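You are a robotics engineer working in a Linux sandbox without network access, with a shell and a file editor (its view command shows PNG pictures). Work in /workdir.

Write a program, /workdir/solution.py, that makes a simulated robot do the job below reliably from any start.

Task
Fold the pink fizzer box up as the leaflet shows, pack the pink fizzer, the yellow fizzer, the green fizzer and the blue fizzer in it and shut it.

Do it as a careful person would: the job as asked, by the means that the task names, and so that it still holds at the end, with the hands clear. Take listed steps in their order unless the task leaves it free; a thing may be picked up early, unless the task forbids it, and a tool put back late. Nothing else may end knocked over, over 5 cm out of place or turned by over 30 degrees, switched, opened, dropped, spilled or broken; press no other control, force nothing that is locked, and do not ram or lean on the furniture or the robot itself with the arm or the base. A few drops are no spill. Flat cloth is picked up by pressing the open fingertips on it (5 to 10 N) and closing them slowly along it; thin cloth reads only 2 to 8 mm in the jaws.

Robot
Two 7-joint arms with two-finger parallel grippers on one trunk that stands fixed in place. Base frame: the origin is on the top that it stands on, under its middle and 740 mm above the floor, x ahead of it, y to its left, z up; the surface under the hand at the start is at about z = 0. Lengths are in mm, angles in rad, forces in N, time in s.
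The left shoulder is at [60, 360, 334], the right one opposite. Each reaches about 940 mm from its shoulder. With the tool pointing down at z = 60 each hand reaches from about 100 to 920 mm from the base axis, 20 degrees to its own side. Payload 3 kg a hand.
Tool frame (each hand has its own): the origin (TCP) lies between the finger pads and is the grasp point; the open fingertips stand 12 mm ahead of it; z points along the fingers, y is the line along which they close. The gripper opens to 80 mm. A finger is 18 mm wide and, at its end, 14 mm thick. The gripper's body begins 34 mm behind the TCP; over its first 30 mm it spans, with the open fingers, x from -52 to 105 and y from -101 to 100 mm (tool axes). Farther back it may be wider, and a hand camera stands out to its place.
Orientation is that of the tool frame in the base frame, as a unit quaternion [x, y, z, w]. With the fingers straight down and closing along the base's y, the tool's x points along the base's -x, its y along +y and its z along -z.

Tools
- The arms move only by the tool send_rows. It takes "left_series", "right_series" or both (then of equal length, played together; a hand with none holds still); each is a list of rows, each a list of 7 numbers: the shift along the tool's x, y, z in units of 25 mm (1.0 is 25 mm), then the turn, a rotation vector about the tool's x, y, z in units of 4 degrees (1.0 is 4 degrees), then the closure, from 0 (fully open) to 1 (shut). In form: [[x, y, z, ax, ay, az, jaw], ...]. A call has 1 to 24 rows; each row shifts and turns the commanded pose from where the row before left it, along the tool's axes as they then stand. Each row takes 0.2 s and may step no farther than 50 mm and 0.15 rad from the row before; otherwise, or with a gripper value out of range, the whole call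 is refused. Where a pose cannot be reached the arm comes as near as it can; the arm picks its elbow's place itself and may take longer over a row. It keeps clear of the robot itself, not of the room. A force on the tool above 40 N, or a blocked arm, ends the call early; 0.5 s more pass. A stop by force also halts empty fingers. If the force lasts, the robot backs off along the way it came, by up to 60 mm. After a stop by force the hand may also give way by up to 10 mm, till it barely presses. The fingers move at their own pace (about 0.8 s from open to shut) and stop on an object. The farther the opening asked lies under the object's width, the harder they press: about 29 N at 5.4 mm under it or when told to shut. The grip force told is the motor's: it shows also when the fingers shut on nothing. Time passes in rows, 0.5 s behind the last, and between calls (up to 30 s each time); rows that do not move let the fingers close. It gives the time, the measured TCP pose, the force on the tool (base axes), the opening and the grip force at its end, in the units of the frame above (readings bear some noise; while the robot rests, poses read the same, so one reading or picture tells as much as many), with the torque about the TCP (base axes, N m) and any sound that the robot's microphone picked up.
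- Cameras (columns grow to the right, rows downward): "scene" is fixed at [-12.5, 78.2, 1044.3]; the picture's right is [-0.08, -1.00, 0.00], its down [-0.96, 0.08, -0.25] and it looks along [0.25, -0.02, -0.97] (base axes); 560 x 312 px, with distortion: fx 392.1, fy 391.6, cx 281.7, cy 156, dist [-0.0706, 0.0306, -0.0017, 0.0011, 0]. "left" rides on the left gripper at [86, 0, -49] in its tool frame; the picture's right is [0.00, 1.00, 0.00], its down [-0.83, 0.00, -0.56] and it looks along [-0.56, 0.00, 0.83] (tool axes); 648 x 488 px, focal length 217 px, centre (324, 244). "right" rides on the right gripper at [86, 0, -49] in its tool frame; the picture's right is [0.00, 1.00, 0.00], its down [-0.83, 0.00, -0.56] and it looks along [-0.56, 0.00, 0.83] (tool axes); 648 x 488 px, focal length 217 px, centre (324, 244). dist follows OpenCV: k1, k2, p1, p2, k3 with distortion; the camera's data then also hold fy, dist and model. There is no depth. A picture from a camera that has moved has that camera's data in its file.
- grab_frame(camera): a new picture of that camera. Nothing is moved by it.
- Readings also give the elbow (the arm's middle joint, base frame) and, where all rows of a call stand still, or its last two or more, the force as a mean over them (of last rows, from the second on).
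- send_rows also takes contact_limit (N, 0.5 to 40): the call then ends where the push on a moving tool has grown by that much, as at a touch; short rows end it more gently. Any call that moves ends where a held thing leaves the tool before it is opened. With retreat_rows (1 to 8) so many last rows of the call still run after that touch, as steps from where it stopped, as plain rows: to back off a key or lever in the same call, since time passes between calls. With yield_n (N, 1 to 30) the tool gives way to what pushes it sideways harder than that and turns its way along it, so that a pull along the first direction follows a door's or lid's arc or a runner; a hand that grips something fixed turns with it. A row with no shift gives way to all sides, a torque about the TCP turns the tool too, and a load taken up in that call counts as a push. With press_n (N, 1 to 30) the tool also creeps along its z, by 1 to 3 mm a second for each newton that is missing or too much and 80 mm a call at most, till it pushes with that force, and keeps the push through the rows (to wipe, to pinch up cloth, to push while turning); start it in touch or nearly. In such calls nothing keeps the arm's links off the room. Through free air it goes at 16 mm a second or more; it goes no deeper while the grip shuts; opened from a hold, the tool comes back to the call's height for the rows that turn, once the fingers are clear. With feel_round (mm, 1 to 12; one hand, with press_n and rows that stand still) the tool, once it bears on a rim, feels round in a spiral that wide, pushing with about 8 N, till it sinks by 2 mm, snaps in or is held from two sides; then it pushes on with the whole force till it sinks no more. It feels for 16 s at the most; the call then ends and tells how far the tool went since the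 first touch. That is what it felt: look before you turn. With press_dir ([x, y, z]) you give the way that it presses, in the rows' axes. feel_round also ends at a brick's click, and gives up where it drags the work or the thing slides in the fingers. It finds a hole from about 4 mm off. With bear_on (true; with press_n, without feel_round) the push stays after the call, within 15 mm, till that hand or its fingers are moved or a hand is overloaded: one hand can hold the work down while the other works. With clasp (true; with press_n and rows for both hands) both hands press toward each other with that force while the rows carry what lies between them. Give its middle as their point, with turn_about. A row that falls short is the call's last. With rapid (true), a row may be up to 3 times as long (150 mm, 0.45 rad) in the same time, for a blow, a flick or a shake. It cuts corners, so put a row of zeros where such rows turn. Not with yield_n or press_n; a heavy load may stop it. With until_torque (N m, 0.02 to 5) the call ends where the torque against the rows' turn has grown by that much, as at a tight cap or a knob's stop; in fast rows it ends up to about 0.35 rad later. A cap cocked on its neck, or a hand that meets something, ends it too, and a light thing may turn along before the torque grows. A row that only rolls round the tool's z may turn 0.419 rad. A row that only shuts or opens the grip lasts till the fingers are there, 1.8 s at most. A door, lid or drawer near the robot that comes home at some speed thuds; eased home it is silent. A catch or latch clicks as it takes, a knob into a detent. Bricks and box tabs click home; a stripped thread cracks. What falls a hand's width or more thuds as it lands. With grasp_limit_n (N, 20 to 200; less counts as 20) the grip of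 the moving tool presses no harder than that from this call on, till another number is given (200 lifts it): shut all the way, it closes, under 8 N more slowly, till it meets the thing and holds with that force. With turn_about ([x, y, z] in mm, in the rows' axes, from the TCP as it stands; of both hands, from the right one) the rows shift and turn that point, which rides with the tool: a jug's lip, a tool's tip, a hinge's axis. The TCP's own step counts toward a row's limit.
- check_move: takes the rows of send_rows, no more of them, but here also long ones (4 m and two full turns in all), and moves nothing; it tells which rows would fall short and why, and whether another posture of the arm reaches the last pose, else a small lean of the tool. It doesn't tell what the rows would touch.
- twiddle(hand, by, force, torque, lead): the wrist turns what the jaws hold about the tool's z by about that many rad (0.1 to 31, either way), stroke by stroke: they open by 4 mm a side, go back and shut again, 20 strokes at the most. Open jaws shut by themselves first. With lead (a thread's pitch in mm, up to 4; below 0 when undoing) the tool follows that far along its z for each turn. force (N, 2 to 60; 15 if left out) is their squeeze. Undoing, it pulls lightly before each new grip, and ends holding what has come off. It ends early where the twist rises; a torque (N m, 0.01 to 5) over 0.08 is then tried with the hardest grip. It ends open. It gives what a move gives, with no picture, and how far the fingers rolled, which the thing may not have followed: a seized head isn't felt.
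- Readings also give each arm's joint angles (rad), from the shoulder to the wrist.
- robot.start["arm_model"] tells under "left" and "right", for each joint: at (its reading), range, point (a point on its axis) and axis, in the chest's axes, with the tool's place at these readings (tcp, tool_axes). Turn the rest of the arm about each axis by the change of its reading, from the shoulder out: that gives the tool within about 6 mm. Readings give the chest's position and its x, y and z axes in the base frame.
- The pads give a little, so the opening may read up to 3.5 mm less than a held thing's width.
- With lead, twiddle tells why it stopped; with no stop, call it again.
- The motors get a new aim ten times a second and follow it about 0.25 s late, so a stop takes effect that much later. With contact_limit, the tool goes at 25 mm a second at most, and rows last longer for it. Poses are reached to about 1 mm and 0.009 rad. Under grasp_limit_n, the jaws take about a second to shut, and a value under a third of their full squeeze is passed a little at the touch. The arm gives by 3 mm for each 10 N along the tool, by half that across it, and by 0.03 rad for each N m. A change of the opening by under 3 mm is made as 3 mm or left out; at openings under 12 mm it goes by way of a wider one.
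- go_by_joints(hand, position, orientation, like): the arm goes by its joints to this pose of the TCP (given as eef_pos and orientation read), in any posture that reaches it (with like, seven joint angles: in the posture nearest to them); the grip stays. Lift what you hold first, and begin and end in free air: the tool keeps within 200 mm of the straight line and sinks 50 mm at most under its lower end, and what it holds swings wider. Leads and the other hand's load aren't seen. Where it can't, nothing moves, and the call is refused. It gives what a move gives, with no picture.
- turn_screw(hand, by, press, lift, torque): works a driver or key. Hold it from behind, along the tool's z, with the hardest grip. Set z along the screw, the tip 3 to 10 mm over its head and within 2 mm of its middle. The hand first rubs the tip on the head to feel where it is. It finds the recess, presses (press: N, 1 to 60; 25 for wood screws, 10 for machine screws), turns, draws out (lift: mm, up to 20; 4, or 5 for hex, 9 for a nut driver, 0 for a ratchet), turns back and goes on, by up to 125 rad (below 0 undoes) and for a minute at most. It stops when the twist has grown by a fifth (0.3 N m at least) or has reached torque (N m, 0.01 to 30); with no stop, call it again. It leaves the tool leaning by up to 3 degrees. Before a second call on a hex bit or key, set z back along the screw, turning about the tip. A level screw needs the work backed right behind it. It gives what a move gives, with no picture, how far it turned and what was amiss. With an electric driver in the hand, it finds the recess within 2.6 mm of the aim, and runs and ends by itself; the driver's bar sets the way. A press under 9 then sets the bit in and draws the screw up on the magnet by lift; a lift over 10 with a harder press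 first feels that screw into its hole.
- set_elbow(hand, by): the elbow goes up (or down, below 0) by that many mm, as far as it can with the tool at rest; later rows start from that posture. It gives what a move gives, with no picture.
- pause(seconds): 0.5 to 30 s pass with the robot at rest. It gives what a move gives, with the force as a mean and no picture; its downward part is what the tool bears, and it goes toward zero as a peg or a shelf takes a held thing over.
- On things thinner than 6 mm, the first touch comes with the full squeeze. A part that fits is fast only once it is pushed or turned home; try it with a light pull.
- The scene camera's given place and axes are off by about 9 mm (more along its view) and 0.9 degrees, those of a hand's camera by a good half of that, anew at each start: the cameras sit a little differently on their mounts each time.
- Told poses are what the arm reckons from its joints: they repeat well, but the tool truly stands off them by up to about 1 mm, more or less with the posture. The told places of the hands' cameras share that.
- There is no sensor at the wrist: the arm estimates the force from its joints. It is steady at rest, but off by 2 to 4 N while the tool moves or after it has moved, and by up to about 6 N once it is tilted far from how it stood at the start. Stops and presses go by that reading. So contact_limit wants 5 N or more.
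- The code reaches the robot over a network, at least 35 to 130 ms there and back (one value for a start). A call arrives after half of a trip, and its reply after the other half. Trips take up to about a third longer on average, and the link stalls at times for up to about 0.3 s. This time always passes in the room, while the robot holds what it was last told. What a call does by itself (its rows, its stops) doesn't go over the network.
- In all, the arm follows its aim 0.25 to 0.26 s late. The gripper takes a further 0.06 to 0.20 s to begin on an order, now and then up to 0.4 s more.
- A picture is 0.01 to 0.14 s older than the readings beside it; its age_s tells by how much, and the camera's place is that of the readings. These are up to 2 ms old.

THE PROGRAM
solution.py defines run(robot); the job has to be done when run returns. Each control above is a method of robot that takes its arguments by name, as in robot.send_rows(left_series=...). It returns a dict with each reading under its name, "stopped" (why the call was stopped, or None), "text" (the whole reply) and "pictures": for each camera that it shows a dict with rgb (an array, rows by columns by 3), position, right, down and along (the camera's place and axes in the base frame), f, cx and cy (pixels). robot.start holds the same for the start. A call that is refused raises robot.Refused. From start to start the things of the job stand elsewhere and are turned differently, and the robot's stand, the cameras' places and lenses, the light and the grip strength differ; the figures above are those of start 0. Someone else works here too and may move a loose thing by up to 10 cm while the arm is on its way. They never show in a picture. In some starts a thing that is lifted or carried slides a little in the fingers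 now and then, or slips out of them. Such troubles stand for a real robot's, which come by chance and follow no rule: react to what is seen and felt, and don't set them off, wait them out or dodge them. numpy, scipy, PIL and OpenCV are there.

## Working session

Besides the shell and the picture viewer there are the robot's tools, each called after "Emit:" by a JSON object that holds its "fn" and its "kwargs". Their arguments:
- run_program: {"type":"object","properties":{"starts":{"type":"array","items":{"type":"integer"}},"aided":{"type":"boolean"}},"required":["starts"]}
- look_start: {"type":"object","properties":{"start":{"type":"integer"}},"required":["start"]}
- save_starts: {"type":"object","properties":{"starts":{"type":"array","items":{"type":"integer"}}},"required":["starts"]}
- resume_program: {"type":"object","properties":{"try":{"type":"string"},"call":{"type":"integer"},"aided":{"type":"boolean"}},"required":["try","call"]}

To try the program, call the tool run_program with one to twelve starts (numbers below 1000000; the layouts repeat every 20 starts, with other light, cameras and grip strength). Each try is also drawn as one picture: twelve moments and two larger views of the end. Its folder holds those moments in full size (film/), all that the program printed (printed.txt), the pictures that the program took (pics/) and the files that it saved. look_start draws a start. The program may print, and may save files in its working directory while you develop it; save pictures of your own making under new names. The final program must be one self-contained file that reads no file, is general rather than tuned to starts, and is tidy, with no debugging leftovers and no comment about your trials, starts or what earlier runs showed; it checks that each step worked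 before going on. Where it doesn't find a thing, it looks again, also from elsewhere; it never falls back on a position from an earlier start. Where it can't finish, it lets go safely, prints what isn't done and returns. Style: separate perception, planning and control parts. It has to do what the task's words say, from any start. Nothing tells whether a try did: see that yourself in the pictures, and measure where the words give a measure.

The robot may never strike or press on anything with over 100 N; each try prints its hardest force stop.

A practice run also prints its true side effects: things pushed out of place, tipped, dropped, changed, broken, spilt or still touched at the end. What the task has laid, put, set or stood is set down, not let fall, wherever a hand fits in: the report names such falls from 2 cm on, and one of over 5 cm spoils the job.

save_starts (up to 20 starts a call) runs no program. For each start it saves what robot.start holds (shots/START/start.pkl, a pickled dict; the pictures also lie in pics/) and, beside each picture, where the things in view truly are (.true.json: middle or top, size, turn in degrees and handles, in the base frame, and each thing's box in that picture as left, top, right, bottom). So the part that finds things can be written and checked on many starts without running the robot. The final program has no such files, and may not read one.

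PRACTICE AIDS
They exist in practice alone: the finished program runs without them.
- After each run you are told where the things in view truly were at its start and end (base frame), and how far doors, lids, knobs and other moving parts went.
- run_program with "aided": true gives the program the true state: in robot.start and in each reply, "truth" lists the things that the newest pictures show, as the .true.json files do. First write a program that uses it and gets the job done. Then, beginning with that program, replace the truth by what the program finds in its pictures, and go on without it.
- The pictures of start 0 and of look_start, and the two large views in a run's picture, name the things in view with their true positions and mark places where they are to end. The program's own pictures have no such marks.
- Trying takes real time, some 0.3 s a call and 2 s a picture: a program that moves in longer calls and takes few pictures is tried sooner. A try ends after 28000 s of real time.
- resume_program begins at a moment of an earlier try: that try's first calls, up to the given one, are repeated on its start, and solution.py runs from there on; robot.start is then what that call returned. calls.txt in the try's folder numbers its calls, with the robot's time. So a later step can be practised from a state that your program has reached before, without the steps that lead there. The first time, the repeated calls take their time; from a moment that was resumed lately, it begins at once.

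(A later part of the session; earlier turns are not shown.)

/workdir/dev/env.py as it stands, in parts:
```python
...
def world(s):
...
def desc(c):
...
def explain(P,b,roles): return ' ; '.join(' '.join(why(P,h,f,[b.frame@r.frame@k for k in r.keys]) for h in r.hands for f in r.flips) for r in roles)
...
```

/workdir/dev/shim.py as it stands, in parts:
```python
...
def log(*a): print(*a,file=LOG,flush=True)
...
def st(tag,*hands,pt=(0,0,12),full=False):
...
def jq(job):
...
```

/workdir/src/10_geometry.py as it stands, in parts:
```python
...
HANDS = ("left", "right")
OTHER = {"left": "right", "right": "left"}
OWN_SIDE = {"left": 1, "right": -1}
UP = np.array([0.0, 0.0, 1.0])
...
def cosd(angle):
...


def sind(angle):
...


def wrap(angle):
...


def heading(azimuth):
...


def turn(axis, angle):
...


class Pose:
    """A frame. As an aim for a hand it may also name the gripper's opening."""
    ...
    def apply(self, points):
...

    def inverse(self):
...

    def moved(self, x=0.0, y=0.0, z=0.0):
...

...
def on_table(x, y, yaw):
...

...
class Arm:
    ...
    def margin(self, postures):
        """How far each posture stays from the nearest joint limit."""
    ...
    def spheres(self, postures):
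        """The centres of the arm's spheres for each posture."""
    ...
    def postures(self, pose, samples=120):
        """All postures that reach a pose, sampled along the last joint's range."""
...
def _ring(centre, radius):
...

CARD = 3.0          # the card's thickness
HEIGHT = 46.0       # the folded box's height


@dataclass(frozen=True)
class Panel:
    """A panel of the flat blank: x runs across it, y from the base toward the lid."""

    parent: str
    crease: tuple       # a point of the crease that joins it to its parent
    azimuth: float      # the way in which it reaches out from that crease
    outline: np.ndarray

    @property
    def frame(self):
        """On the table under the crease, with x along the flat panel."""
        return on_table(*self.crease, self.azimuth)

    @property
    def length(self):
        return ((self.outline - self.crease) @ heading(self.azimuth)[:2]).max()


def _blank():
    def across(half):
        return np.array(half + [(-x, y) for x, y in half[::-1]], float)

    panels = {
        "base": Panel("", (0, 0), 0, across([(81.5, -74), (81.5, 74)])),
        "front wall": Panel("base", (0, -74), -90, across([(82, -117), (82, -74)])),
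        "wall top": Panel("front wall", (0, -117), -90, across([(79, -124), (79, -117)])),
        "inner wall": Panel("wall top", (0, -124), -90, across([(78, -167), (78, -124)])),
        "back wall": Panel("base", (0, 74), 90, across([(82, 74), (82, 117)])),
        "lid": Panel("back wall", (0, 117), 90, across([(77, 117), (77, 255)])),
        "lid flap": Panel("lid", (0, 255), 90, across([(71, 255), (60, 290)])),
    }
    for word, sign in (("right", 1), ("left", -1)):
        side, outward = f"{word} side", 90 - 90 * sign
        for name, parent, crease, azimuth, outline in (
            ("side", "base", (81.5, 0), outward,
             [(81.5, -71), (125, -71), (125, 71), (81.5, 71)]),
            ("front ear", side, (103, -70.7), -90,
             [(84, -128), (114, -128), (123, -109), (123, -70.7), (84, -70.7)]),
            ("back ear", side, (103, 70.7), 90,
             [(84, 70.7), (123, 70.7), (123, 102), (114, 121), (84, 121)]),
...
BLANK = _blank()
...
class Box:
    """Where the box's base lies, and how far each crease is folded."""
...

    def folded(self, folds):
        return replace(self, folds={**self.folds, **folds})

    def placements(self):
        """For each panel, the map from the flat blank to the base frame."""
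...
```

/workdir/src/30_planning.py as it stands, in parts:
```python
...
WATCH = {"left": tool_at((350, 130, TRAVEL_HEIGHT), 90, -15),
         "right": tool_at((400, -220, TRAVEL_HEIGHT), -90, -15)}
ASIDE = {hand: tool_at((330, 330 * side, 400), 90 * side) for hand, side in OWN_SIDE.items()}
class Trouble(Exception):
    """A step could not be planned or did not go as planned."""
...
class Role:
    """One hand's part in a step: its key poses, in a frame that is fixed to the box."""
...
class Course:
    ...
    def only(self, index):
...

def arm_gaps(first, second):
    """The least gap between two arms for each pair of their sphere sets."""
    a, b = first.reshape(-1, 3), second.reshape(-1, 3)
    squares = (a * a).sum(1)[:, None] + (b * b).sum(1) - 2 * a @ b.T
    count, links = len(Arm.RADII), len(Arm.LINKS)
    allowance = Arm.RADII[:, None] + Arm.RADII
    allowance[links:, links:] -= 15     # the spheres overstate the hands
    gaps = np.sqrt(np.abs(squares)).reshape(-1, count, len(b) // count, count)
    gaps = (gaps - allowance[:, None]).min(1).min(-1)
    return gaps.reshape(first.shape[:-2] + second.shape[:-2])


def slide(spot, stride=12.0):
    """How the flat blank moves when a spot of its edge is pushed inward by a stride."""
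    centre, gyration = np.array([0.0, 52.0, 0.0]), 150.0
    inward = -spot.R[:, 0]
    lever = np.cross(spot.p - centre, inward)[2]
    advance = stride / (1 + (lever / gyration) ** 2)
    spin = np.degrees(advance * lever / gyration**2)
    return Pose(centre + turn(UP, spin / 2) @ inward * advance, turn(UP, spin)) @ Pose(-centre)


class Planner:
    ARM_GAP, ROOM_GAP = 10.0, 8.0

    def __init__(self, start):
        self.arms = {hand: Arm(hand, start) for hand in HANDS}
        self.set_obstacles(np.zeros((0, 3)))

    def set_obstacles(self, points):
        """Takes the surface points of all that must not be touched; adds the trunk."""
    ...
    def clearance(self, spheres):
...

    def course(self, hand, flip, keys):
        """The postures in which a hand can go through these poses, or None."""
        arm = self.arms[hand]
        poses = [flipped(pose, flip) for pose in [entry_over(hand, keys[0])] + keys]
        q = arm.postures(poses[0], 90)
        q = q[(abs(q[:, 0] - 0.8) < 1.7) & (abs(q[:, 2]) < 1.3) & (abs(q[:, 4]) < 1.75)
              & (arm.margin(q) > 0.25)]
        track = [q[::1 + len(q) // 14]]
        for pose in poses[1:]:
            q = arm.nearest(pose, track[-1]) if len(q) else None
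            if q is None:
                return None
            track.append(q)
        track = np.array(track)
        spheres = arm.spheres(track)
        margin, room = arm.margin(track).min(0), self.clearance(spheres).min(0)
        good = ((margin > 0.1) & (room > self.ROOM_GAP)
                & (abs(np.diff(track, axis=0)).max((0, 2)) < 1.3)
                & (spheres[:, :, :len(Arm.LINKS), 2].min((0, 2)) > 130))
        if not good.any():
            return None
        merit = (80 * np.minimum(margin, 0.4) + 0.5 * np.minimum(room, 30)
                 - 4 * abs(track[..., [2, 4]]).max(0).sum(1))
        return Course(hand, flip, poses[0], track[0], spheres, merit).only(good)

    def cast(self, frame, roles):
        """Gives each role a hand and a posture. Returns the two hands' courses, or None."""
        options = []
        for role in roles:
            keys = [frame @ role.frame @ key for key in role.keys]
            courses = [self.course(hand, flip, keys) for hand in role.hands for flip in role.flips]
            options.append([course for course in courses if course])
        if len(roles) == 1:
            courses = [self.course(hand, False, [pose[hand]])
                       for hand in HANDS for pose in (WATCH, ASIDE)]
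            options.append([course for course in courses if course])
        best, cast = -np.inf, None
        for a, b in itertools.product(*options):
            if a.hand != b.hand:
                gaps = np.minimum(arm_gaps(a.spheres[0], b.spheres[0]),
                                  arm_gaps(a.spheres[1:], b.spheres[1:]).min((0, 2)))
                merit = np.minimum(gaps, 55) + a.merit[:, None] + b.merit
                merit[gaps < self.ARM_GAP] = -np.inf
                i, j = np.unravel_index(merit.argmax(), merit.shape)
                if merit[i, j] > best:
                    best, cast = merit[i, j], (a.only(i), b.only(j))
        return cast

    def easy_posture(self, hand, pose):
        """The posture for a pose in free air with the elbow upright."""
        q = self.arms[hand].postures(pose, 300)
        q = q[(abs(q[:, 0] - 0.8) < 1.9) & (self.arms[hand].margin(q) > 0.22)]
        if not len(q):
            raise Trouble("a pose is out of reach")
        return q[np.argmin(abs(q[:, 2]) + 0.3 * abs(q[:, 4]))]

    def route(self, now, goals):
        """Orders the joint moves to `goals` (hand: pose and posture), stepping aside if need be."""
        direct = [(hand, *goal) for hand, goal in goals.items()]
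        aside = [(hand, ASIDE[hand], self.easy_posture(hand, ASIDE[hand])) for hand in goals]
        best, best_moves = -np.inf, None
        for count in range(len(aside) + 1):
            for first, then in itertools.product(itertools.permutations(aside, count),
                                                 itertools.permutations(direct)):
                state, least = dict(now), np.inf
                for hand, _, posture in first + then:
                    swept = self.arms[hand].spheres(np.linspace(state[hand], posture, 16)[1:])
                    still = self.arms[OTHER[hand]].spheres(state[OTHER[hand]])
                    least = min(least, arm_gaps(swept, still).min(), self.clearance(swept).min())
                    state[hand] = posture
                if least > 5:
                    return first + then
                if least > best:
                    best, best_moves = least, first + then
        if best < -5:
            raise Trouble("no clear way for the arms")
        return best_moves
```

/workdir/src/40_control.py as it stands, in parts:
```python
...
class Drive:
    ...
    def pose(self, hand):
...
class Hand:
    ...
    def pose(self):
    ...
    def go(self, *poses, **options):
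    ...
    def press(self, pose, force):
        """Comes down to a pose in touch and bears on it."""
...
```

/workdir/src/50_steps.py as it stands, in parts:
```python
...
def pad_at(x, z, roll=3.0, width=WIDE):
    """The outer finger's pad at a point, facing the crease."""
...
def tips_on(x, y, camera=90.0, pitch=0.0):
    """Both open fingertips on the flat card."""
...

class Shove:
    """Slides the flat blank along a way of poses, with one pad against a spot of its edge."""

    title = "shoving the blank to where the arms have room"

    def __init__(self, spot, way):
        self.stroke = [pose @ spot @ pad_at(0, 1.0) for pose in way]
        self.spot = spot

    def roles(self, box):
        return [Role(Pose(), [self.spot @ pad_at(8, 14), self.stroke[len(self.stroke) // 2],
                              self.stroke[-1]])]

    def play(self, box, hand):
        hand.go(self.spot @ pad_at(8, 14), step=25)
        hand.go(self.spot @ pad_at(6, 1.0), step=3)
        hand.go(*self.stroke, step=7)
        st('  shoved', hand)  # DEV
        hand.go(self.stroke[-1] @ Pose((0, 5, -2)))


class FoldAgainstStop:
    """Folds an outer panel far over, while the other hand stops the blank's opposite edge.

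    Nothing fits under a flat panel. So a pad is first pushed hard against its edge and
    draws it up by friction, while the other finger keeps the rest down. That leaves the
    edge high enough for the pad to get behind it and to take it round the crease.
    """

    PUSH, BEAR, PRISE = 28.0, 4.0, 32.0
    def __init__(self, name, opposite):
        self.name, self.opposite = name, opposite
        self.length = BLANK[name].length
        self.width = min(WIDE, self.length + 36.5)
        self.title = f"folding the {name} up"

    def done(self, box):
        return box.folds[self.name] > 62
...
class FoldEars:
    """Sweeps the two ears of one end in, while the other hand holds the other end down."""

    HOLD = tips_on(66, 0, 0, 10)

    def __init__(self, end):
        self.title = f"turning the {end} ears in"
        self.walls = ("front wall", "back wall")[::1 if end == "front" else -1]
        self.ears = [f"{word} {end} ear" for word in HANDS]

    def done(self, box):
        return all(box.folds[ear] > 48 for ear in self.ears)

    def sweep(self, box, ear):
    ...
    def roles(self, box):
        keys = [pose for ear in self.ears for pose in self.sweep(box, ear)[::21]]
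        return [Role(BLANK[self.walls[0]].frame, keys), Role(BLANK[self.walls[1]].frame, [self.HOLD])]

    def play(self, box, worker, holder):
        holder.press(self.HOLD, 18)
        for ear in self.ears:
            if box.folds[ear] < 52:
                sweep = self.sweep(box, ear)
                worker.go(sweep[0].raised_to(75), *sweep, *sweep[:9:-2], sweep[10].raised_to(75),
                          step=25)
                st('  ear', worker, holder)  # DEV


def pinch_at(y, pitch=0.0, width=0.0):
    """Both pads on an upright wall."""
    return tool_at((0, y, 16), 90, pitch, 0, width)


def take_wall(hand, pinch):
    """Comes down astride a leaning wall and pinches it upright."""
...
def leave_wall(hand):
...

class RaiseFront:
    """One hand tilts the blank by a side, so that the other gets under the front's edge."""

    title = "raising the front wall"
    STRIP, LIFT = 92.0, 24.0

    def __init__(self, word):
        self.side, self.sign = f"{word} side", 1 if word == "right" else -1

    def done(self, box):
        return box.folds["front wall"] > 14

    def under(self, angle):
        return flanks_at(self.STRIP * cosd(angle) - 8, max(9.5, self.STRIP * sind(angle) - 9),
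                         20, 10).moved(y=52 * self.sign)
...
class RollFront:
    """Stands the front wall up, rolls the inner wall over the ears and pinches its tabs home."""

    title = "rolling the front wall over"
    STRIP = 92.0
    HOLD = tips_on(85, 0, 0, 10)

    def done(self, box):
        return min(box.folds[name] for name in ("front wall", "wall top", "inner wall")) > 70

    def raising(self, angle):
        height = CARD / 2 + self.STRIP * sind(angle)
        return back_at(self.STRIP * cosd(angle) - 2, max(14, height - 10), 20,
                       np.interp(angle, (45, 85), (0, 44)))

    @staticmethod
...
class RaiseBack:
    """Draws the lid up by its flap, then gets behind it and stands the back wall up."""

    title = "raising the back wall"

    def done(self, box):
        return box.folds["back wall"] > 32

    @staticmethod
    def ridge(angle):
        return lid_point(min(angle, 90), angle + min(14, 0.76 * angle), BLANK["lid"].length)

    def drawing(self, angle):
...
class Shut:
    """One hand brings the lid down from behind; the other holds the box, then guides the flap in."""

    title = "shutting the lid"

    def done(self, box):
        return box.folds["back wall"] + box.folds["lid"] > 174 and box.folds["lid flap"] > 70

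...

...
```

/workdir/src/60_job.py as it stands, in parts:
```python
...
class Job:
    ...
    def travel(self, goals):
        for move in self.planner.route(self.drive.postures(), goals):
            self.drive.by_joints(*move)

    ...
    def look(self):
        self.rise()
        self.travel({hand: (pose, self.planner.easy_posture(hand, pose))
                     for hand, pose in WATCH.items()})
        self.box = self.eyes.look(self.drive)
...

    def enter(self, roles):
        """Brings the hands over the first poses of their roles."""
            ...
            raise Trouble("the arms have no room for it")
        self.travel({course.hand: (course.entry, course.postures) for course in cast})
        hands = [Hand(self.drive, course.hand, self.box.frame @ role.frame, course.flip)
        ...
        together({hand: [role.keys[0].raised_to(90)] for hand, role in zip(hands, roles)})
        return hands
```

```bash
cd /workdir && python3 - <<'E'
s=open('src/30_planning.py').read()
a=s.index('def slide('); b=s.index('class Planner')
s=s[:a]+s[b:]
s+='''class Floor:
    """The room that the blank has on the table, by its place (x, y, yaw)."""

    LOW, CELL, SHAPE = np.array([-200, -800, 0]), np.array([10, 10, 5]), (110, 170, 72)
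    MARGIN = 22.0

    def __init__(self, obstacles, box):
        taken = np.zeros(self.SHAPE[:2], bool)
        cells = self.cells(np.vstack([obstacles[obstacles[:, 2] < 70], ARM_FEET]))
        taken[cells[:2]] = True
        distance = ndimage.distance_transform_edt(~taken) * self.CELL[0]
        distance = np.pad(distance, 32)
        points = replace(box, x=0, y=0, yaw=0).edge_points(25)
        self.room = np.zeros(self.SHAPE, np.float32)
        for k in range(self.SHAPE[2]):
            shifts = np.unique(np.rint(points @ turn(UP, 5 * k)[:2].T / 10).astype(int) + 32, axis=0)
            self.room[..., k] = np.min([distance[i:i + self.SHAPE[0], j:j + self.SHAPE[1]]
                                        for i, j in shifts], 0)

    def cells(self, places):
        i, j, k = np.moveaxis(np.rint((places - self.LOW) / self.CELL).astype(int), -1, 0)
        return i.clip(0, self.SHAPE[0] - 1), j.clip(0, self.SHAPE[1] - 1), k % self.SHAPE[2]

    def explore(self, place, ways, allowed, depth=5):
        """Searches breadth first where the blank gets by sliding along parts of the ways.

        `ways` holds shifts in the blank's own frame, by way and stride; `allowed` tells which
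        of them can be made first. Returns the places, how many slides each takes, and the
        way and stride of its first slide.
        """
        places, firsts, found = np.array([place], float), None, []
        seen = np.zeros(np.array(self.SHAPE) // 2, bool)
        for count in range(1, depth + 1):
            x, y, yaw = places.T[..., None, None]
            ends = np.stack([x + cosd(yaw) * ways[..., 0] - sind(yaw) * ways[..., 1],
                             y + sind(yaw) * ways[..., 0] + cosd(yaw) * ways[..., 1],
                             yaw + ways[..., 2]], -1)
            least = np.minimum(self.MARGIN, self.room[self.cells(places)])[:, None, None]
            clear = np.minimum.accumulate(self.room[self.cells(ends)] >= least, -1)
            clear &= (abs(ends[..., 0] - 360) < 160) & (abs(ends[..., 1]) < 330)
            origin, way, stride = np.nonzero(clear & allowed if count == 1 else clear)
            order = np.argsort(stride, kind="stable")
            places = ends[origin, way, stride][order]
            firsts = (np.c_[way, stride] if count == 1 else firsts[origin])[order]
            cells = np.ravel_multi_index(np.array(self.cells(places)) // 2, seen.shape)
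            cells, index = np.unique(cells, return_index=True)
            index = index[~seen.flat[cells]]
            seen.flat[cells] = True
            places, firsts = places[index], firsts[index]
            found.append((places, np.full(len(places), count), firsts))
        return map(np.concatenate, zip(*found))


def apart(places, place):
    """How far places (x, y, yaw) of the box are from one, a degree counting as 3 mm."""
    shift = np.asarray(places, float) - place
    return np.hypot(np.hypot(shift[..., 0], shift[..., 1]), 3 * wrap(shift[..., 2]))


def plan_slide(planner, box, steps, slides, postures):
    """The first slide toward a place where the arms have room for one of the steps."""
    floor = Floor(planner.obstacles.data, box)
    ways = np.array([slide.way for slide in slides])
    allowed = np.ones(ways.shape[:2], bool)
    cramped = [box.place]
    for _ in range(25):
        places, counts, firsts = floor.explore(box.place, ways, allowed)
        cost = (70 * counts + 0.25 * apart(places, box.place)
                + np.min([apart(places, station) for station in steps[0].STATIONS], 0))
        cost[floor.room[floor.cells(places)] < floor.MARGIN] = np.inf
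        for i in np.argsort(cost)[:np.isfinite(cost).sum()]:
            if apart(cramped, places[i]).min() > 12 + 0.25 * len(cramped):
                there = box.placed(places[i])
                if any(planner.cast(there.frame, step.roles(there), spare=1) for step in steps):
                    break
                cramped.append(places[i])
        else:
            break
        way, stride = firsts[i]
        slide = replace(slides[way], way=ways[way, :stride + 1])
        cast = planner.cast(box.frame, slide.roles(box))
        log('   slide',way,stride,'to',places[i],'in',counts[i],'tested',len(cramped),bool(cast))  # DEV
        with suppress(Trouble):
            if cast and planner.route(postures, goals_of(cast)):
                return slide
        allowed[way, stride // 2:] = False
    raise Trouble("no place was found where the arms have room")


'''
s=s.replace('''def arm_gaps(''','''def goals_of(cast):
    return {course.hand: (course.entry, course.postures) for course in cast}


def arm_gaps(''')
s=s.replace("def course(self, hand, flip, keys):","def course(self, hand, flip, keys, spare=0):")
s=s.replace("good = ((margin > 0.1) & (room > self.ROOM_GAP)","good = ((margin > 0.1 + 0.05 * spare) & (room > self.ROOM_GAP + 7 * spare)")
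s=s.replace("(arm.margin(q) > 0.25)]","(arm.margin(q) > 0.25 + 0.04 * spare)]")
s=s.replace("def cast(self, frame, roles):","def cast(self, frame, roles, spare=0):")
s=s.replace("""courses = [self.course(hand, flip, keys) for hand in role.hands for flip in role.flips]
            options.append([course for course in courses if course])""","""courses = [self.course(hand, flip, keys, spare)
                       for hand in role.hands for flip in role.flips]
            options.append([course for course in courses if course])
            if not options[-1]:
                return None""")
s=s.replace("merit[gaps < self.ARM_GAP]","merit[gaps < self.ARM_GAP + 5 * spare]")
open('src/30_planning.py','w').write(s)

s=open('src/10_geometry.py').read()
s=s.replace('''
CARD = 3.0 ''','''ARM_FEET = np.vstack([_ring((x, 360 * side, 0), radius) for side in (1, -1)
                      for x, radius in ((60, 80), (40, 100))])

CARD = 3.0 ''')
s=s.replace('''    def folded(self, folds):''','''    @property
    def place(self):
        return np.array([self.x, self.y, self.yaw])

    def placed(self, place):
        return Box(*place, self.folds)

    def folded(self, folds):''')
s=s.rstrip('\n')+'''

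    def edge_points(self, spacing):
        """Points all along the panels' edges, in the base frame."""
        points = []
        for name, placement in self.placements().items():
            corners = np.pad(BLANK[name].outline, ((0, 0), (0, 1)), constant_values=CARD / 2)
            for a, b in zip(corners, np.roll(corners, -1, 0)):
                count = int(np.linalg.norm(b - a) / spacing) + 1
                points.append(placement.apply(np.linspace(a, b, count, endpoint=False)))
        return np.vstack(points)


'''
open('src/10_geometry.py','w').write(s)

s=open('src/50_steps.py').read()
a=s.index('class Shove'); b=s.index('class FoldAgainstStop')
c=s.index('def pinch_at'); d=s.index('class RaiseFront')
helpers=s[c:d]; s=s[:c]+s[d:]
s=s[:a]+helpers+'''@dataclass
class Shove:
    """Slides the flat blank along a way, with one pad against a spot of its edge."""

    spot: Pose
    way: np.ndarray
    title = "shoving the blank to where the arms have room"
    SPOTS = ([(125, y, 0) for y in (-55, -15, 20, 54)] + [(123, 88, 0), (123, -92, 0)]
             + [(112, 178, 0), (112, 220, 0), (0, 290, 90), (45, 290, 90), (0, -167, -90),
                (45, -170, -90), (99, -128, -90)])

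    @classmethod
    def choices(cls):
        """For each spot, the way that the blank takes when it is pushed inward there."""
        centre, gyration, stride = np.array([0.0, 54.0, 0.0]), 145.0, 12.0
        shoves = []
        for x, y, azimuth in cls.SPOTS + [(-x, y, 180 - a) for x, y, a in cls.SPOTS if x]:
            spot = on_table(x, y, azimuth)
            inward = -heading(azimuth)
            lever = np.cross(spot.p - centre, inward)[2]
            advance = stride / (1 + (lever / gyration) ** 2)
            spin = np.degrees(advance * lever / gyration**2)
            middle, way = centre, []
            for yaw in spin * np.arange(1, 23):
                middle = middle + turn(UP, yaw - spin / 2) @ inward * advance
                way.append([*(middle - turn(UP, yaw) @ centre)[:2], yaw])
            shoves.append(cls(spot, np.array(way)))
        return shoves

    @property
    def stroke(self):
        return [on_table(*place) @ self.spot @ pad_at(0, 1.0) for place in self.way]

    def roles(self, box):
        stroke = self.stroke
        return [Role(Pose(), [self.spot @ pad_at(8, 14), stroke[len(stroke) // 2], stroke[-1]])]

    def play(self, box, hand):
        hand.go(self.spot @ pad_at(8, 14), step=25)
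        hand.go(self.spot @ pad_at(6, 1.0), step=3)
        hand.go(*self.stroke, step=7)
        st('  shoved', hand)  # DEV
        hand.go(self.stroke[-1] @ Pose((0, 5, -2)))


@dataclass
class Drag:
    """Slides the box along a way by one of its raised sides."""

    side: str
    way: np.ndarray
    title = "dragging the box to where the arms have room"

    @classmethod
    def choices(cls, box):
        sides = [f"{word} side" for word in HANDS if box.folds[f"{word} side"] > 50]
        shifts = np.array([shift for shift in itertools.product(range(-2, 3), repeat=3)
                           if np.gcd.reduce(shift) == 1])
        shifts = shifts / np.linalg.norm(shifts, axis=1)[:, None] * (18, 18, 6)
        return [cls(side, np.outer(np.arange(1, 17), shift)) for side in sides for shift in shifts]

    @property
    def pinch(self):
        return pinch_at(25 if self.side == "right side" else -25)

    @property
    def stroke(self):
        frame = BLANK[self.side].frame
        return [frame.inverse() @ on_table(*place) @ frame @ self.pinch for place in self.way]

    def roles(self, box):
        stroke = self.stroke
        return [Role(BLANK[self.side].frame, [self.pinch, stroke[len(stroke) // 2], stroke[-1]])]

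    def play(self, box, hand):
        take_wall(hand, self.pinch)
        hand.go(*[pose.moved(z=2) for pose in self.stroke], self.stroke[-1])
        st('  dragged', hand)  # DEV
        hand.frame = hand.frame @ self.stroke[-1] @ self.pinch.inverse()
        leave_wall(hand)


'''+s[b:]
s=s.replace('''        self.title = f"folding the {name} up"
''','''        self.title = f"folding the {name} up"
        self.STATIONS = {"side": [(325, -170, 185), (325, 100, 0)], "wing": [(350, 10, 170)], "flap": [(390, -30, 175)]}[name.split()[-1]]
''')
s=s.replace('''    HOLD = tips_on(66, 0, 0, 10)
''','''    HOLD = tips_on(66, 0, 0, 10)
    STATIONS = [(380, -130, 172)]
''')
s=s.replace('''    STRIP, LIFT = 92.0, 24.0
''','''    STRIP, LIFT = 92.0, 24.0
    STATIONS = [(380, -130, 172)]
''')
s=s.replace('''    HOLD = tips_on(85, 0, 0, 10)
''','''    HOLD = tips_on(85, 0, 0, 10)
    STATIONS = [(380, -80, 172)]
''')
s=s.replace('''    title = "raising the back wall"
''','''    title = "raising the back wall"
    STATIONS = [(390, -190, 178)]
''').replace('''    title = "shutting the lid"
''','''    title = "shutting the lid"
    STATIONS = [(390, -190, 178)]
''')
open('src/50_steps.py','w').write(s)
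s=open('src/60_job.py').read()
s=s.replace("self.travel({course.hand: (course.entry, course.postures) for course in cast})","self.travel(goals_of(cast))")
s+='''    def next_move(self, steps):
        """One of the steps, or else a slide of the box that makes room for them."""
        for step in steps:
            if self.planner.cast(self.box.frame, step.roles(self.box)):
                return step
        slides = Drag.choices(self.box) or Shove.choices()
        return plan_slide(self.planner, self.box, steps, slides, self.drive.postures())


'''
s=s.replace("        return hands\n\n\n","        return hands\n\n")
open('src/60_job.py','w').write(s)
E
cat > dev/f0.py <<'E'
def do(job,steps,n=2):
    steps=steps if isinstance(steps,list) else [steps]; m=7
    while not steps[0].done(job.box):
        if not n or not m: return False
        t=time.time(); step=job.next_move(steps); n-=step in steps; m-=1
        log('==',step.title,'%.1fs'%(time.time()-t),step.way[-1] if hasattr(step,'way') else '')
        try:
            hands=job.enter(step.roles(job.box)); log('   cast',*['%s%d'%(h.name[0],h.flip) for h in hands]); jq(job)
            step.play(job.box,*hands)
        except Trouble as e: log('   TROUBLE',str(e)[:40])
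        job.look()
    return True
E
sed -i 's/^@dataclass$/@dataclass(eq=False)/' src/50_steps.py
cat > dev/t.py <<'E'
from env import *
P,b=world(13)
b=Box(311,-169,170).folded({'left side':68,'right side':68})
q={h:P.easy_posture(h,WATCH[h]) for h in HANDS}
t=time.time(); s=plan_slide(P,b,[FoldEars('front')],Drag.choices(b),q); print(s.side,s.way[-1],time.time()-t)
for pl in[(380,-130,172),(380,-60,175)]:
  for s,f in[(FoldEars('front'),{}),(RaiseBack(),{}),(Shut(),{'back wall':43})]:
    c=b.placed(pl).folded(f); print(s.title,desc(P.cast(c.frame,s.roles(c))),explain(P,c,s.roles(c)))
E
export OMP_NUM_THREADS=1 OPENBLAS_NUM_THREADS=1; time python3 dev/t.py
```

```text
   slide 7 4 to [ 390.3 -183.   156.6] in 1 tested 32 True
left side [-80.5   0.  -13.4] 3.7509994506835938
turning the front ears in -- room@1:s38[538  51  79] ok5 q7 ok11 ; ok3 ok7 q4 q4
raising the back wall -- reach3 reach3 q4 q4 ; ok6 ok1
shutting the lid -- reach reach q4 q4 ; ok6 ok1
turning the front ears in -- room@1:s24[543  36  92] room@1:s26[543  36  92] q7 room@1:s24[543  36  92] ; ok3 ok7 room@0:s5[-73 -19 425] room@0:s5[-54 -19 365]
raising the back wall -- reach3 reach3 q4 q4 ; ok8 ok4
shutting the lid -- reach reach q4 q4 ; ok8 ok4
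real	0m4.901s
user	0m4.095s
sys	0m0.742s
```

```bash
cd /workdir && python3 - <<'E'
s=open('src/50_steps.py').read()
s=s.replace("    HOLD = tips_on(66, 0, 0, 10)\n","")
s=s.replace('''        self.ears = [f"{word} {end} ear" for word in HANDS]
''','''        self.ears = [f"{word} {end} ear" for word in HANDS]
        self.hold = tips_on(110 if end == "front" else 78, 0, 0, 10)
''')
s=s.replace("Role(BLANK[self.walls[1]].frame, [self.HOLD])","Role(BLANK[self.walls[1]].frame, [self.hold])").replace("holder.press(self.HOLD, 18)","holder.press(self.hold, 22)")
open('src/50_steps.py','w').write(s)
E
cat > dev/f1.py <<'E'
def run(robot):
    job=Job(robot); job.look(); F=FoldAgainstStop
    for s in[F('right side','left side'),F('left side','right side'),FoldEars('front'),FoldEars('back'),[RaiseFront('left'),RaiseFront('right')],RollFront()]:
        if not do(job,s,1): break
E
sh dev/mk f1; tail -1 runs/056_start13/calls.txt
```

```text
72 128.0 s grab_frame
```

Emit:
{"fn": "resume_program", "kwargs": {"try": "056_start13", "call": 72, "aided": true}}

```text
start 13: the program ran to its end; ended at 157 s after 20 calls; force stops 1, the hardest at 40 N; side effects: none; picture: runs/057_start13/film.png
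truly, at the start (base frame, mm): pink fizzer box middle [327.0, -59.0, 2.0], turned 171.0 degrees; pink fizzer middle [332.0, 333.0, 13.0], turned 94.0 degrees; pink fizzer box inside top [327.0, -61.0, 3.0], turned 171.0 degrees; yellow fizzer middle [327.0, 409.0, 13.0], turned 94.0 degrees; green fizzer middle [256.0, 328.0, 13.0], turned 94.0 degrees; blue fizzer middle [251.0, 404.0, 13.0], turned 94.0 degrees; fizzer box leaflet middle [599.0, 249.0, 133.0], turned -88.0 degrees; pink fizzer box left front ear middle [443.0, 22.0, 2.0], turned to -0.0 degrees (shut 90.0, open 0.0); pink fizzer box left side middle [429.0, -75.0, 2.0], turned to 0.0 degrees (shut 90.0, open 0.0); pink fizzer box inner wall middle [349.0, 84.0, 2.0], turned to 0.0 degrees (shut 90.0, open 0.0); pink fizzer box wall top middle [345.0, 60.0, 2.0], turned to -0.0 degrees (shut 90.0, open 0.0); pink fizzer box front wall middle [341.0, 35.0, 2.0], turned to -0.0 degrees (shut 90.0, open 0.0); fizzer tray middle [292.0, 368.0, 6.0], turned 94.0 degrees; pink fizzer box left back ear middle [414.0, -169.0, 2.0], turned to 0.0 degrees (shut 90.0, open 0.0); pink fizzer box right front ear middle [240.0, 53.0, 2.0], turned to -0.0 degrees (shut 90.0, open 0.0); pink fizzer box back wall middle [312.0, -154.0, 2.0], turned to -0.0 degrees (shut 90.0, open 0.0)
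truly, at the end (base frame, mm): pink fizzer box middle [389.0, -145.0, 2.0], turned 158.0 degrees; pink fizzer middle [332.0, 333.0, 13.0], turned 94.0 degrees; pink fizzer box inside top [389.0, -147.0, 3.0], turned 158.0 degrees; green fizzer middle [256.0, 328.0, 13.0], turned 94.0 degrees; pink fizzer box left back ear middle [437.0, -267.0, 21.0], turned to -0.5 degrees (shut 90.0, open 0.0); pink fizzer box left side middle [472.0, -178.0, 22.0], turned to 67.9 degrees (shut 90.0, open 0.0); pink fizzer box back wall middle [353.0, -234.0, 2.0], turned to -0.0 degrees (shut 90.0, open 0.0); pink fizzer box right back ear middle [270.0, -200.0, 21.0], turned to -0.1 degrees (shut 90.0, open 0.0); pink fizzer box right side middle [306.0, -111.0, 22.0], turned to 67.7 degrees (shut 90.0, open 0.0); pink fizzer box right front ear middle [342.0, -21.0, 21.0], turned to -0.1 degrees (shut 90.0, open 0.0); pink fizzer box lid middle [320.0, -318.0, 2.0], turned to 0.0 degrees (shut 90.0, open 0.0); pink fizzer box left front ear middle [509.0, -88.0, 21.0], turned to -0.3 degrees (shut 90.0, open 0.0); pink fizzer box left lid wing middle [405.0, -355.0, 2.0], turned to 0.2 degrees (shut 90.0, open 0.0); pink fizzer box front wall middle [425.0, -56.0, 2.0], turned to 0.1 degrees (shut 90.0, open 0.0); pink fizzer box inner wall middle [443.0, -10.0, 2.0], turned to -0.0 degrees (shut 90.0, open 0.0); pink fizzer box wall top middle [434.0, -33.0, 2.0], turned to -0.0 degrees (shut 90.0, open 0.0)
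truly, parts that move: pink fizzer box left front ear turns from 90 (shut) to 0 (open) degrees: -0 at the start, -0.3 to -0 on the way, -0.3 at the end; pink fizzer box left side turns from 90 (shut) to 0 (open) degrees: 0 at the start, 0 to 134.5 on the way, 67.9 at the end; pink fizzer box inner wall turns from 90 (shut) to 0 (open) degrees: 0 at the start, 0 to 0 on the way, -0 at the end; pink fizzer box wall top turns from 90 (shut) to 0 (open) degrees: -0 at the start, -0 to -0 on the way, -0 at the end; pink fizzer box front wall turns from 90 (shut) to 0 (open) degrees: -0 at the start, -0 to 0.1 on the way, 0.1 at the end; pink fizzer box left back ear turns from 90 (shut) to 0 (open) degrees: 0 at the start, -0.5 to 0.1 on the way, -0.5 at the end; pink fizzer box right front ear turns from 90 (shut) to 0 (open) degrees: -0 at the start, -0.1 to -0 on the way, -0.1 at the end; pink fizzer box back wall turns from 90 (shut) to 0 (open) degrees: -0 at the start, -0 to 0.3 on the way, -0 at the end
```

```bash
cd /workdir && sh dev/lg
```

```text
look t=128 n=2 Rs=68 Ls=68 box=311,-169,2/170/0
   slide 3 4 to [ 389.7 -145.6  157.8] in 1 tested 24 True
== dragging the box to where the arms have room 7.6s [-73.5 -36.7 -12.2]
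   cast l0
   gap 91 l m1.07 room inf r m0.40 room inf
  dragged l[67.3 -5.  16.5] w3 F[0 0 1] Ls=90 box=391,-146,2/158/0
look t=155 n=17 Rs=68 Ls=68 box=389,-145,2/158/0
== turning the front ears in 0.0s 
   TROUBLE no clear way for the arms
look t=156 n=20 Rs=68 Ls=68 box=389,-145,2/158/0
```

```bash
cd /workdir && cat > dev/t.py <<'E'
from env import *
P,b=world(13)
b=Box(389,-145,158).folded({'left side':68,'right side':68})
q={h:P.easy_posture(h,WATCH[h]) for h in HANDS}
c=P.cast(b.frame,FoldEars('front').roles(b)); g=goals_of(c); print(desc(c))
A={h:P.easy_posture(h,ASIDE[h]) for h in HANDS}
for h in HANDS:
    print(h,q[h],A[h],g[h][1],g[h][0].p)
    for nm,a,e in(('w-g',q[h],g[h][1]),('w-a',q[h],A[h]),('a-g',A[h],g[h][1])):
        S=P.arms[h].spheres(np.linspace(a,e,16)); o=OTHER[h]
        print(' ',nm,P.clearance(S).min().round(),[arm_gaps(S,P.arms[o].spheres(x)).min().round() for x in(q[o],A[o],g[o][1])])
E
python3 dev/t.py
```

```text
r11/10
left [ 0.7 -0.3  0.   2.6 -0.2  1.1 -0.7] [ 0.1 -0.9  0.   2.6  0.   1.4 -1.5] [ 1.8  0.9 -0.9  1.3  0.5  1.4 -1. ] [ 319.3 -292.5  250. ]
  w-g 33.0 [np.float64(-84.0), np.float64(-69.0), np.float64(-81.0)]
  w-a inf [np.float64(132.0), np.float64(267.0), np.float64(69.0)]
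  a-g 33.0 [np.float64(-87.0), np.float64(-69.0), np.float64(-73.0)]
right [ 0.5 -0.4  0.   2.6 -0.3  1.  -0.9] [ 0.1 -0.9  0.   2.6  0.   1.4 -1.5] [ 0.   0.2  0.5  2.1 -0.2  1.1 -0.6] [ 543.3 -119.7  250. ]
  w-g 84.0 [np.float64(63.0), np.float64(306.0), np.float64(-21.0)]
  w-a inf [np.float64(132.0), np.float64(341.0), np.float64(-69.0)]
  a-g 84.0 [np.float64(69.0), np.float64(307.0), np.float64(-69.0)]
```

```bash
cd /workdir && python3 - <<'E'
s=open('src/30_planning.py').read()
a=s.index("        best, cast = -np.inf, None\n"); b=s.index("    def easy_posture")
s=s[:a]+'''        casts = []
        for a, b in itertools.product(*options):
            if a.hand != b.hand and (a.entry.p[1] - b.entry.p[1]) * OWN_SIDE[a.hand] > -90:
                gaps = np.minimum(arm_gaps(a.spheres[0], b.spheres[0]),
                                  arm_gaps(a.spheres[1:], b.spheres[1:]).min((0, 2)))
                merit = np.minimum(gaps, 55) + a.merit[:, None] + b.merit
                merit[gaps < self.ARM_GAP + 5 * spare] = -np.inf
                i, j = np.unravel_index(merit.argmax(), merit.shape)
                if np.isfinite(merit[i, j]):
                    casts.append((merit[i, j], (a.only(i), b.only(j))))
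        for _, cast in sorted(casts, key=lambda entry: -entry[0]):
            if self.route(self.watching, goals_of(cast))[1] > 3:
                return cast
        return None

'''+s[b:]
s=s.replace('''        self.set_obstacles(np.zeros((0, 3)))
''','''        self.watching = {hand: self.easy_posture(hand, WATCH[hand]) for hand in HANDS}
        self.aside = {hand: self.easy_posture(hand, ASIDE[hand]) for hand in HANDS}
        self.set_obstacles(np.zeros((0, 3)))
''')
a=s.index("    def route("); b=s.index("class Floor")
s=s[:a]+'''    def route(self, now, goals):
        """Orders the joint moves to `goals` (hand: pose and posture), stepping aside if need be.

        Returns the moves and the least gap on the way.
        """
        direct = [(hand, *goal) for hand, goal in goals.items()]
        aside = [(hand, ASIDE[hand], self.aside[hand]) for hand in goals]
        best = (), -np.inf
        for count in range(len(aside) + 1):
            for first, then in itertools.product(itertools.permutations(aside, count),
                                                 itertools.permutations(direct)):
                state, least = dict(now), np.inf
                for hand, _, posture in first + then:
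                    swept = self.arms[hand].spheres(np.linspace(state[hand], posture, 16)[1:])
                    still = self.arms[OTHER[hand]].spheres(state[OTHER[hand]])
                    least = min(least, arm_gaps(swept, still).min(), self.clearance(swept).min())
                    state[hand] = posture
                if least > best[1]:
                    best = first + then, least
            if best[1] > 8:
                break
        return best


'''+s[b:]
s=s.replace('''        with suppress(Trouble):
            if cast and planner.route(postures, goals_of(cast)):
                return slide
''','''        if cast:
            return slide
''').replace("steps, slides, postures):","steps, slides):")
open('src/30_planning.py','w').write(s)
s=open('src/60_job.py').read()
s=s.replace('''        for move in self.planner.route(self.drive.postures(), goals):
''','''        moves, gap = self.planner.route(self.drive.postures(), goals)
        if gap < -8:
            raise Trouble("there is no clear way for the arms")
        for move in moves:
''').replace(", slides, self.drive.postures())",", slides)").replace('''{hand: (pose, self.planner.easy_posture(hand, pose))
                     for hand, pose in WATCH.items()}''','''{hand: (WATCH[hand], self.planner.watching[hand]) for hand in HANDS}''')
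open('src/60_job.py','w').write(s)
E
sh dev/mk f1
```

```text
(no output)
```

Emit:
{"fn": "resume_program", "kwargs": {"try": "056_start13", "call": 72, "aided": true}}

```text
start 13: the program ran to its end; ended at 392 s after 153 calls; force stops 1, the hardest at 40 N; side effects: none; picture: runs/058_start13/film.png
truly, at the start (base frame, mm): pink fizzer box middle [327.0, -59.0, 2.0], turned 171.0 degrees; pink fizzer middle [332.0, 333.0, 13.0], turned 94.0 degrees; pink fizzer box inside top [327.0, -61.0, 3.0], turned 171.0 degrees; yellow fizzer middle [327.0, 409.0, 13.0], turned 94.0 degrees; green fizzer middle [256.0, 328.0, 13.0], turned 94.0 degrees; blue fizzer middle [251.0, 404.0, 13.0], turned 94.0 degrees; fizzer box leaflet middle [599.0, 249.0, 133.0], turned -88.0 degrees; pink fizzer box left front ear middle [443.0, 22.0, 2.0], turned to -0.0 degrees (shut 90.0, open 0.0); pink fizzer box left side middle [429.0, -75.0, 2.0], turned to 0.0 degrees (shut 90.0, open 0.0); pink fizzer box inner wall middle [349.0, 84.0, 2.0], turned to 0.0 degrees (shut 90.0, open 0.0); pink fizzer box wall top middle [345.0, 60.0, 2.0], turned to -0.0 degrees (shut 90.0, open 0.0); pink fizzer box front wall middle [341.0, 35.0, 2.0], turned to -0.0 degrees (shut 90.0, open 0.0); fizzer tray middle [292.0, 368.0, 6.0], turned 94.0 degrees; pink fizzer box left back ear middle [414.0, -169.0, 2.0], turned to 0.0 degrees (shut 90.0, open 0.0); pink fizzer box right front ear middle [240.0, 53.0, 2.0], turned to -0.0 degrees (shut 90.0, open 0.0); pink fizzer box back wall middle [312.0, -154.0, 2.0], turned to -0.0 degrees (shut 90.0, open 0.0)
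truly, at the end (base frame, mm): pink fizzer box middle [358.0, -287.0, 2.0], turned 180.0 degrees; pink fizzer middle [332.0, 333.0, 13.0], turned 94.0 degrees; pink fizzer box inside top [358.0, -288.0, 3.0], turned 180.0 degrees; green fizzer middle [256.0, 328.0, 13.0], turned 94.0 degrees; pink fizzer box left front ear middle [423.0, -209.0, 31.0], turned to 74.5 degrees (shut 90.0, open 0.0); pink fizzer box inner wall middle [358.0, -148.0, 31.0], turned to 1.3 degrees (shut 90.0, open 0.0); pink fizzer box wall top middle [358.0, -169.0, 18.0], turned to 12.5 degrees (shut 90.0, open 0.0); pink fizzer box left side middle [447.0, -287.0, 22.0], turned to 68.1 degrees (shut 90.0, open 0.0); pink fizzer box right front ear middle [290.0, -207.0, 32.0], turned to 71.5 degrees (shut 90.0, open 0.0); pink fizzer box front wall middle [358.0, -192.0, 9.0], turned to 19.5 degrees (shut 90.0, open 0.0); pink fizzer box left back ear middle [425.0, -364.0, 30.0], turned to 74.9 degrees (shut 90.0, open 0.0); pink fizzer box right side middle [267.0, -286.0, 21.0], turned to 64.6 degrees (shut 90.0, open 0.0); pink fizzer box right back ear middle [286.0, -368.0, 30.0], turned to 64.1 degrees (shut 90.0, open 0.0); pink fizzer box back wall middle [357.0, -382.0, 2.0], turned to -0.1 degrees (shut 90.0, open 0.0); fizzer box leaflet middle [599.0, 249.0, 133.0], turned -88.0 degrees; purple t-shirt middle [626.0, -372.0, 31.0], its own corners (two of the hem, then the upper outer ends) [[594.0, -383.0, 9.0], [620.0, -390.0, 1.0], [684.0, -458.0, 1.0], [599.0, -272.0, 2.0]], the middle of its top edge [670.0, -355.0, 2.0], 21% lying open
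truly, parts that move: pink fizzer box left front ear turns from 90 (shut) to 0 (open) degrees: -0 at the start, -0.3 to 146.1 on the way, 74.5 at the end; pink fizzer box left side turns from 90 (shut) to 0 (open) degrees: 0 at the start, 0 to 90 on the way, 68.1 at the end; pink fizzer box inner wall turns from 90 (shut) to 0 (open) degrees: 0 at the start, 0 to 9.9 on the way, 1.3 at the end; pink fizzer box wall top turns from 90 (shut) to 0 (open) degrees: -0 at the start, -0.1 to 24.5 on the way, 12.5 at the end; pink fizzer box front wall turns from 90 (shut) to 0 (open) degrees: -0 at the start, -1.5 to 59.6 on the way, 19.5 at the end; pink fizzer box left back ear turns from 90 (shut) to 0 (open) degrees: 0 at the start, -0.5 to 146.6 on the way, 74.9 at the end; pink fizzer box right front ear turns from 90 (shut) to 0 (open) degrees: -0 at the start, -0.1 to 85.4 on the way, 71.5 at the end; pink fizzer box back wall turns from 90 (shut) to 0 (open) degrees: -0 at the start, -1.3 to 0.4 on the way, -0.1 at the end
```

```bash
cd /workdir && sh dev/lg
```

```text
look t=128 n=2 Rs=68 Ls=68 box=311,-169,2/170/0
   slide 34 4 to [ 353.1 -229.2  187.3] in 1 tested 60 True
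== dragging the box to where the arms have room 9.5s [-52.   52.   17.3]
   cast l0
   gap 91 l m1.08 room inf r m0.39 room inf
  dragged l[ 56.5 -51.7  16.8] w3 F[0 0 1] Ls=90 box=354,-229,2/-173/0
look t=157 n=17 Rs=68 Ls=68 box=353,-229,2/-173/0
== turning the front ears in 0.1s 
   cast l0 r0
   gap 236 l m0.98 room 88 r m0.23 room inf
  ear l[ 31.4 -70.5  63.1] w0 F[ 0 -1 -2] r[109.9  -0.    4.9] w80 F[ 0 -9 31] bw=-1 Ls=61 LFe=74
  ear l[31.6 71.4 62.5] w0 F[ 0  1 -2] r[109.9   0.1   4.9] w80 F[-1 -8 30] lid=1 Rs=63 RFe=72
look t=190 n=32 bw=-1 lid=1 Rs=63 RFe=72 Ls=61 LFe=74 box=353,-229,2/-173/0
   slide 41 5 to [ 382.5 -103.3 -183.1] in 2 tested 37 True
== dragging the box to where the arms have room 3.8s [  0.  -96.6 -16.1]
   cast r1
   gap 422 l m0.39 room inf r m0.30 room 104
  dragged r[-10.6  50.6  17.5] w3 F[-3 -2  4] bw=0 lid=0 RFe=71 Ls=90 box=342,-132,2/171/0
look t=213 n=47 Rs=63 RFe=71 Ls=68 LFe=74 box=340,-132,2/171/0
   slide 7 1 to [ 371.8 -137.   165.6] in 1 tested 2 True
== dragging the box to where the arms have room 2.6s [-32.2   0.   -5.4]
   cast l0
   gap 127 l m1.12 room inf r m0.39 room inf
  dragged l[ 29.5 -32.2  16.5] w3 F[0 2 2] Ls=90 box=372,-137,2/166/0
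look t=234 n=62 Rs=63 RFe=71 Ls=68 LFe=74 box=371,-137,2/166/0
   slide 19 0 to [ 381.7 -124.5  168.4] in 1 tested 2 True
== dragging the box to where the arms have room 2.9s [ -7.3 -14.7   2.4]
   cast r1
   gap 391 l m0.40 room inf r m0.39 room inf
  dragged r[ 8.2 -6.3 16.1] w3 F[-2  0  1] Ls=90 box=383,-123,2/168/0
look t=254 n=77 Rs=63 RFe=71 Ls=68 LFe=74 box=382,-123,2/168/0
== turning the back ears in 0.0s 
   cast r0 l0
   gap 80 l m0.62 room 44 r m0.46 room 70
  ear r[31.3 70.7 63.1] w0 F[ 0 -2 -1] l[77.8  0.2  4.3] w80 F[ 1  7 26] Ls=62 LBe=75 box=383,-123,2/168/0
   HALT out of reach
   ! right hand out of reach, approached as far as the arm can: row 4 (row 4: the arm would mee
   TROUBLE out of reach
   HALT out of reach
   ! right hand out of reach, approached as far as the arm can: row 4 (row 4: joint 5, 6, 7 at 
look t=291 n=92 Rs=66 RFe=71 RBe=65 Ls=62 LFe=74 LBe=75 box=386,-110,2/165/0
   slide 76 2 to [ 359.  -125.6  179.7] in 1 tested 10 True
== dragging the box to where the arms have room 5.0s [22.  22.  14.7]
   cast r1
   gap 364 l m0.39 room inf r m0.47 room inf
  dragged r[-18.3 -26.2  17.2] w3 F[-1  0  4] RBe=64 Ls=90 box=360,-125,2/180/0
look t=314 n=107 Rs=66 RFe=71 RBe=64 Ls=68 LFe=74 LBe=75 box=359,-125,2/180/0
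== raising the front wall 0.0s 
   cast l0 r1
   gap 66 l m0.49 room 44 r m0.37 room inf
  pinched r[  0.2 -45.1  16.3] w3 F[-1  1  2] Ls=90 box=360,-125,2/180/0
  under l[ 94.5 -52.4   3.8] w10 F[11  2 -2] r[  0.6 -47.8  40.1] w3 F[ 1 -9  0] fw=1 Ls=82 box=361,-128,14/180/8
  lowered l[ 88.  -52.1  17.3] w10 F[6 4 0] r[ -0.2 -47.5  16.1] w3 F[ 0 -7  0] fw=11 wt=11 iw=10 Ls=90 box=360,-127,2/180/0
  raised l[ 31.3 -51.7  72.1] w10 F[ 2  0 -2] r[ -0.3 -45.5  16.2] w3 F[-2 -3  1] fw=60 wt=24 iw=7 Rs=65 RFe=74 LFe=88 box=360,-125,2/-180/0
look t=342 n=126 fw=26 wt=13 iw=1 Rs=65 RFe=72 RBe=64 Ls=68 LFe=74 LBe=75 box=359,-125,2/180/0
   slide 52 8 to [ 403.1 -265.   172.7] in 2 tested 138 True
== dragging the box to where the arms have room 5.9s [  0. 162.   0.]
   cast l0
   gap 150 l m1.12 room inf r m0.39 room inf
  dragged l[  -0.4 -186.5   16.6] w3 F[ 0 -1  1] fw=19 wt=12 Ls=89 LFe=79 box=359,-286,2/180/0
   HALT out of reach
   ! left hand out of reach, approached as far as the arm can: row 3 (row 3: the arm would meet
look t=371 n=142 fw=19 wt=12 iw=1 Rs=65 RFe=72 RBe=64 Ls=68 LFe=74 LBe=75 box=358,-287,2/180/0
== rolling the front wall over 0.1s 
   cast l1 r0
   gap 227 l m0.68 room inf r m0.11 room inf
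   HALT stopped in row 8 (right hand): the force on the tool passed its limit at 40 N (the reading
   TROUBLE stopped in row 8 (right hand): the force
look t=392 n=153 fw=20 wt=12 iw=1 Rs=65 RFe=72 RBe=64 Ls=68 LFe=74 LBe=75 box=358,-287,2/180/0
```

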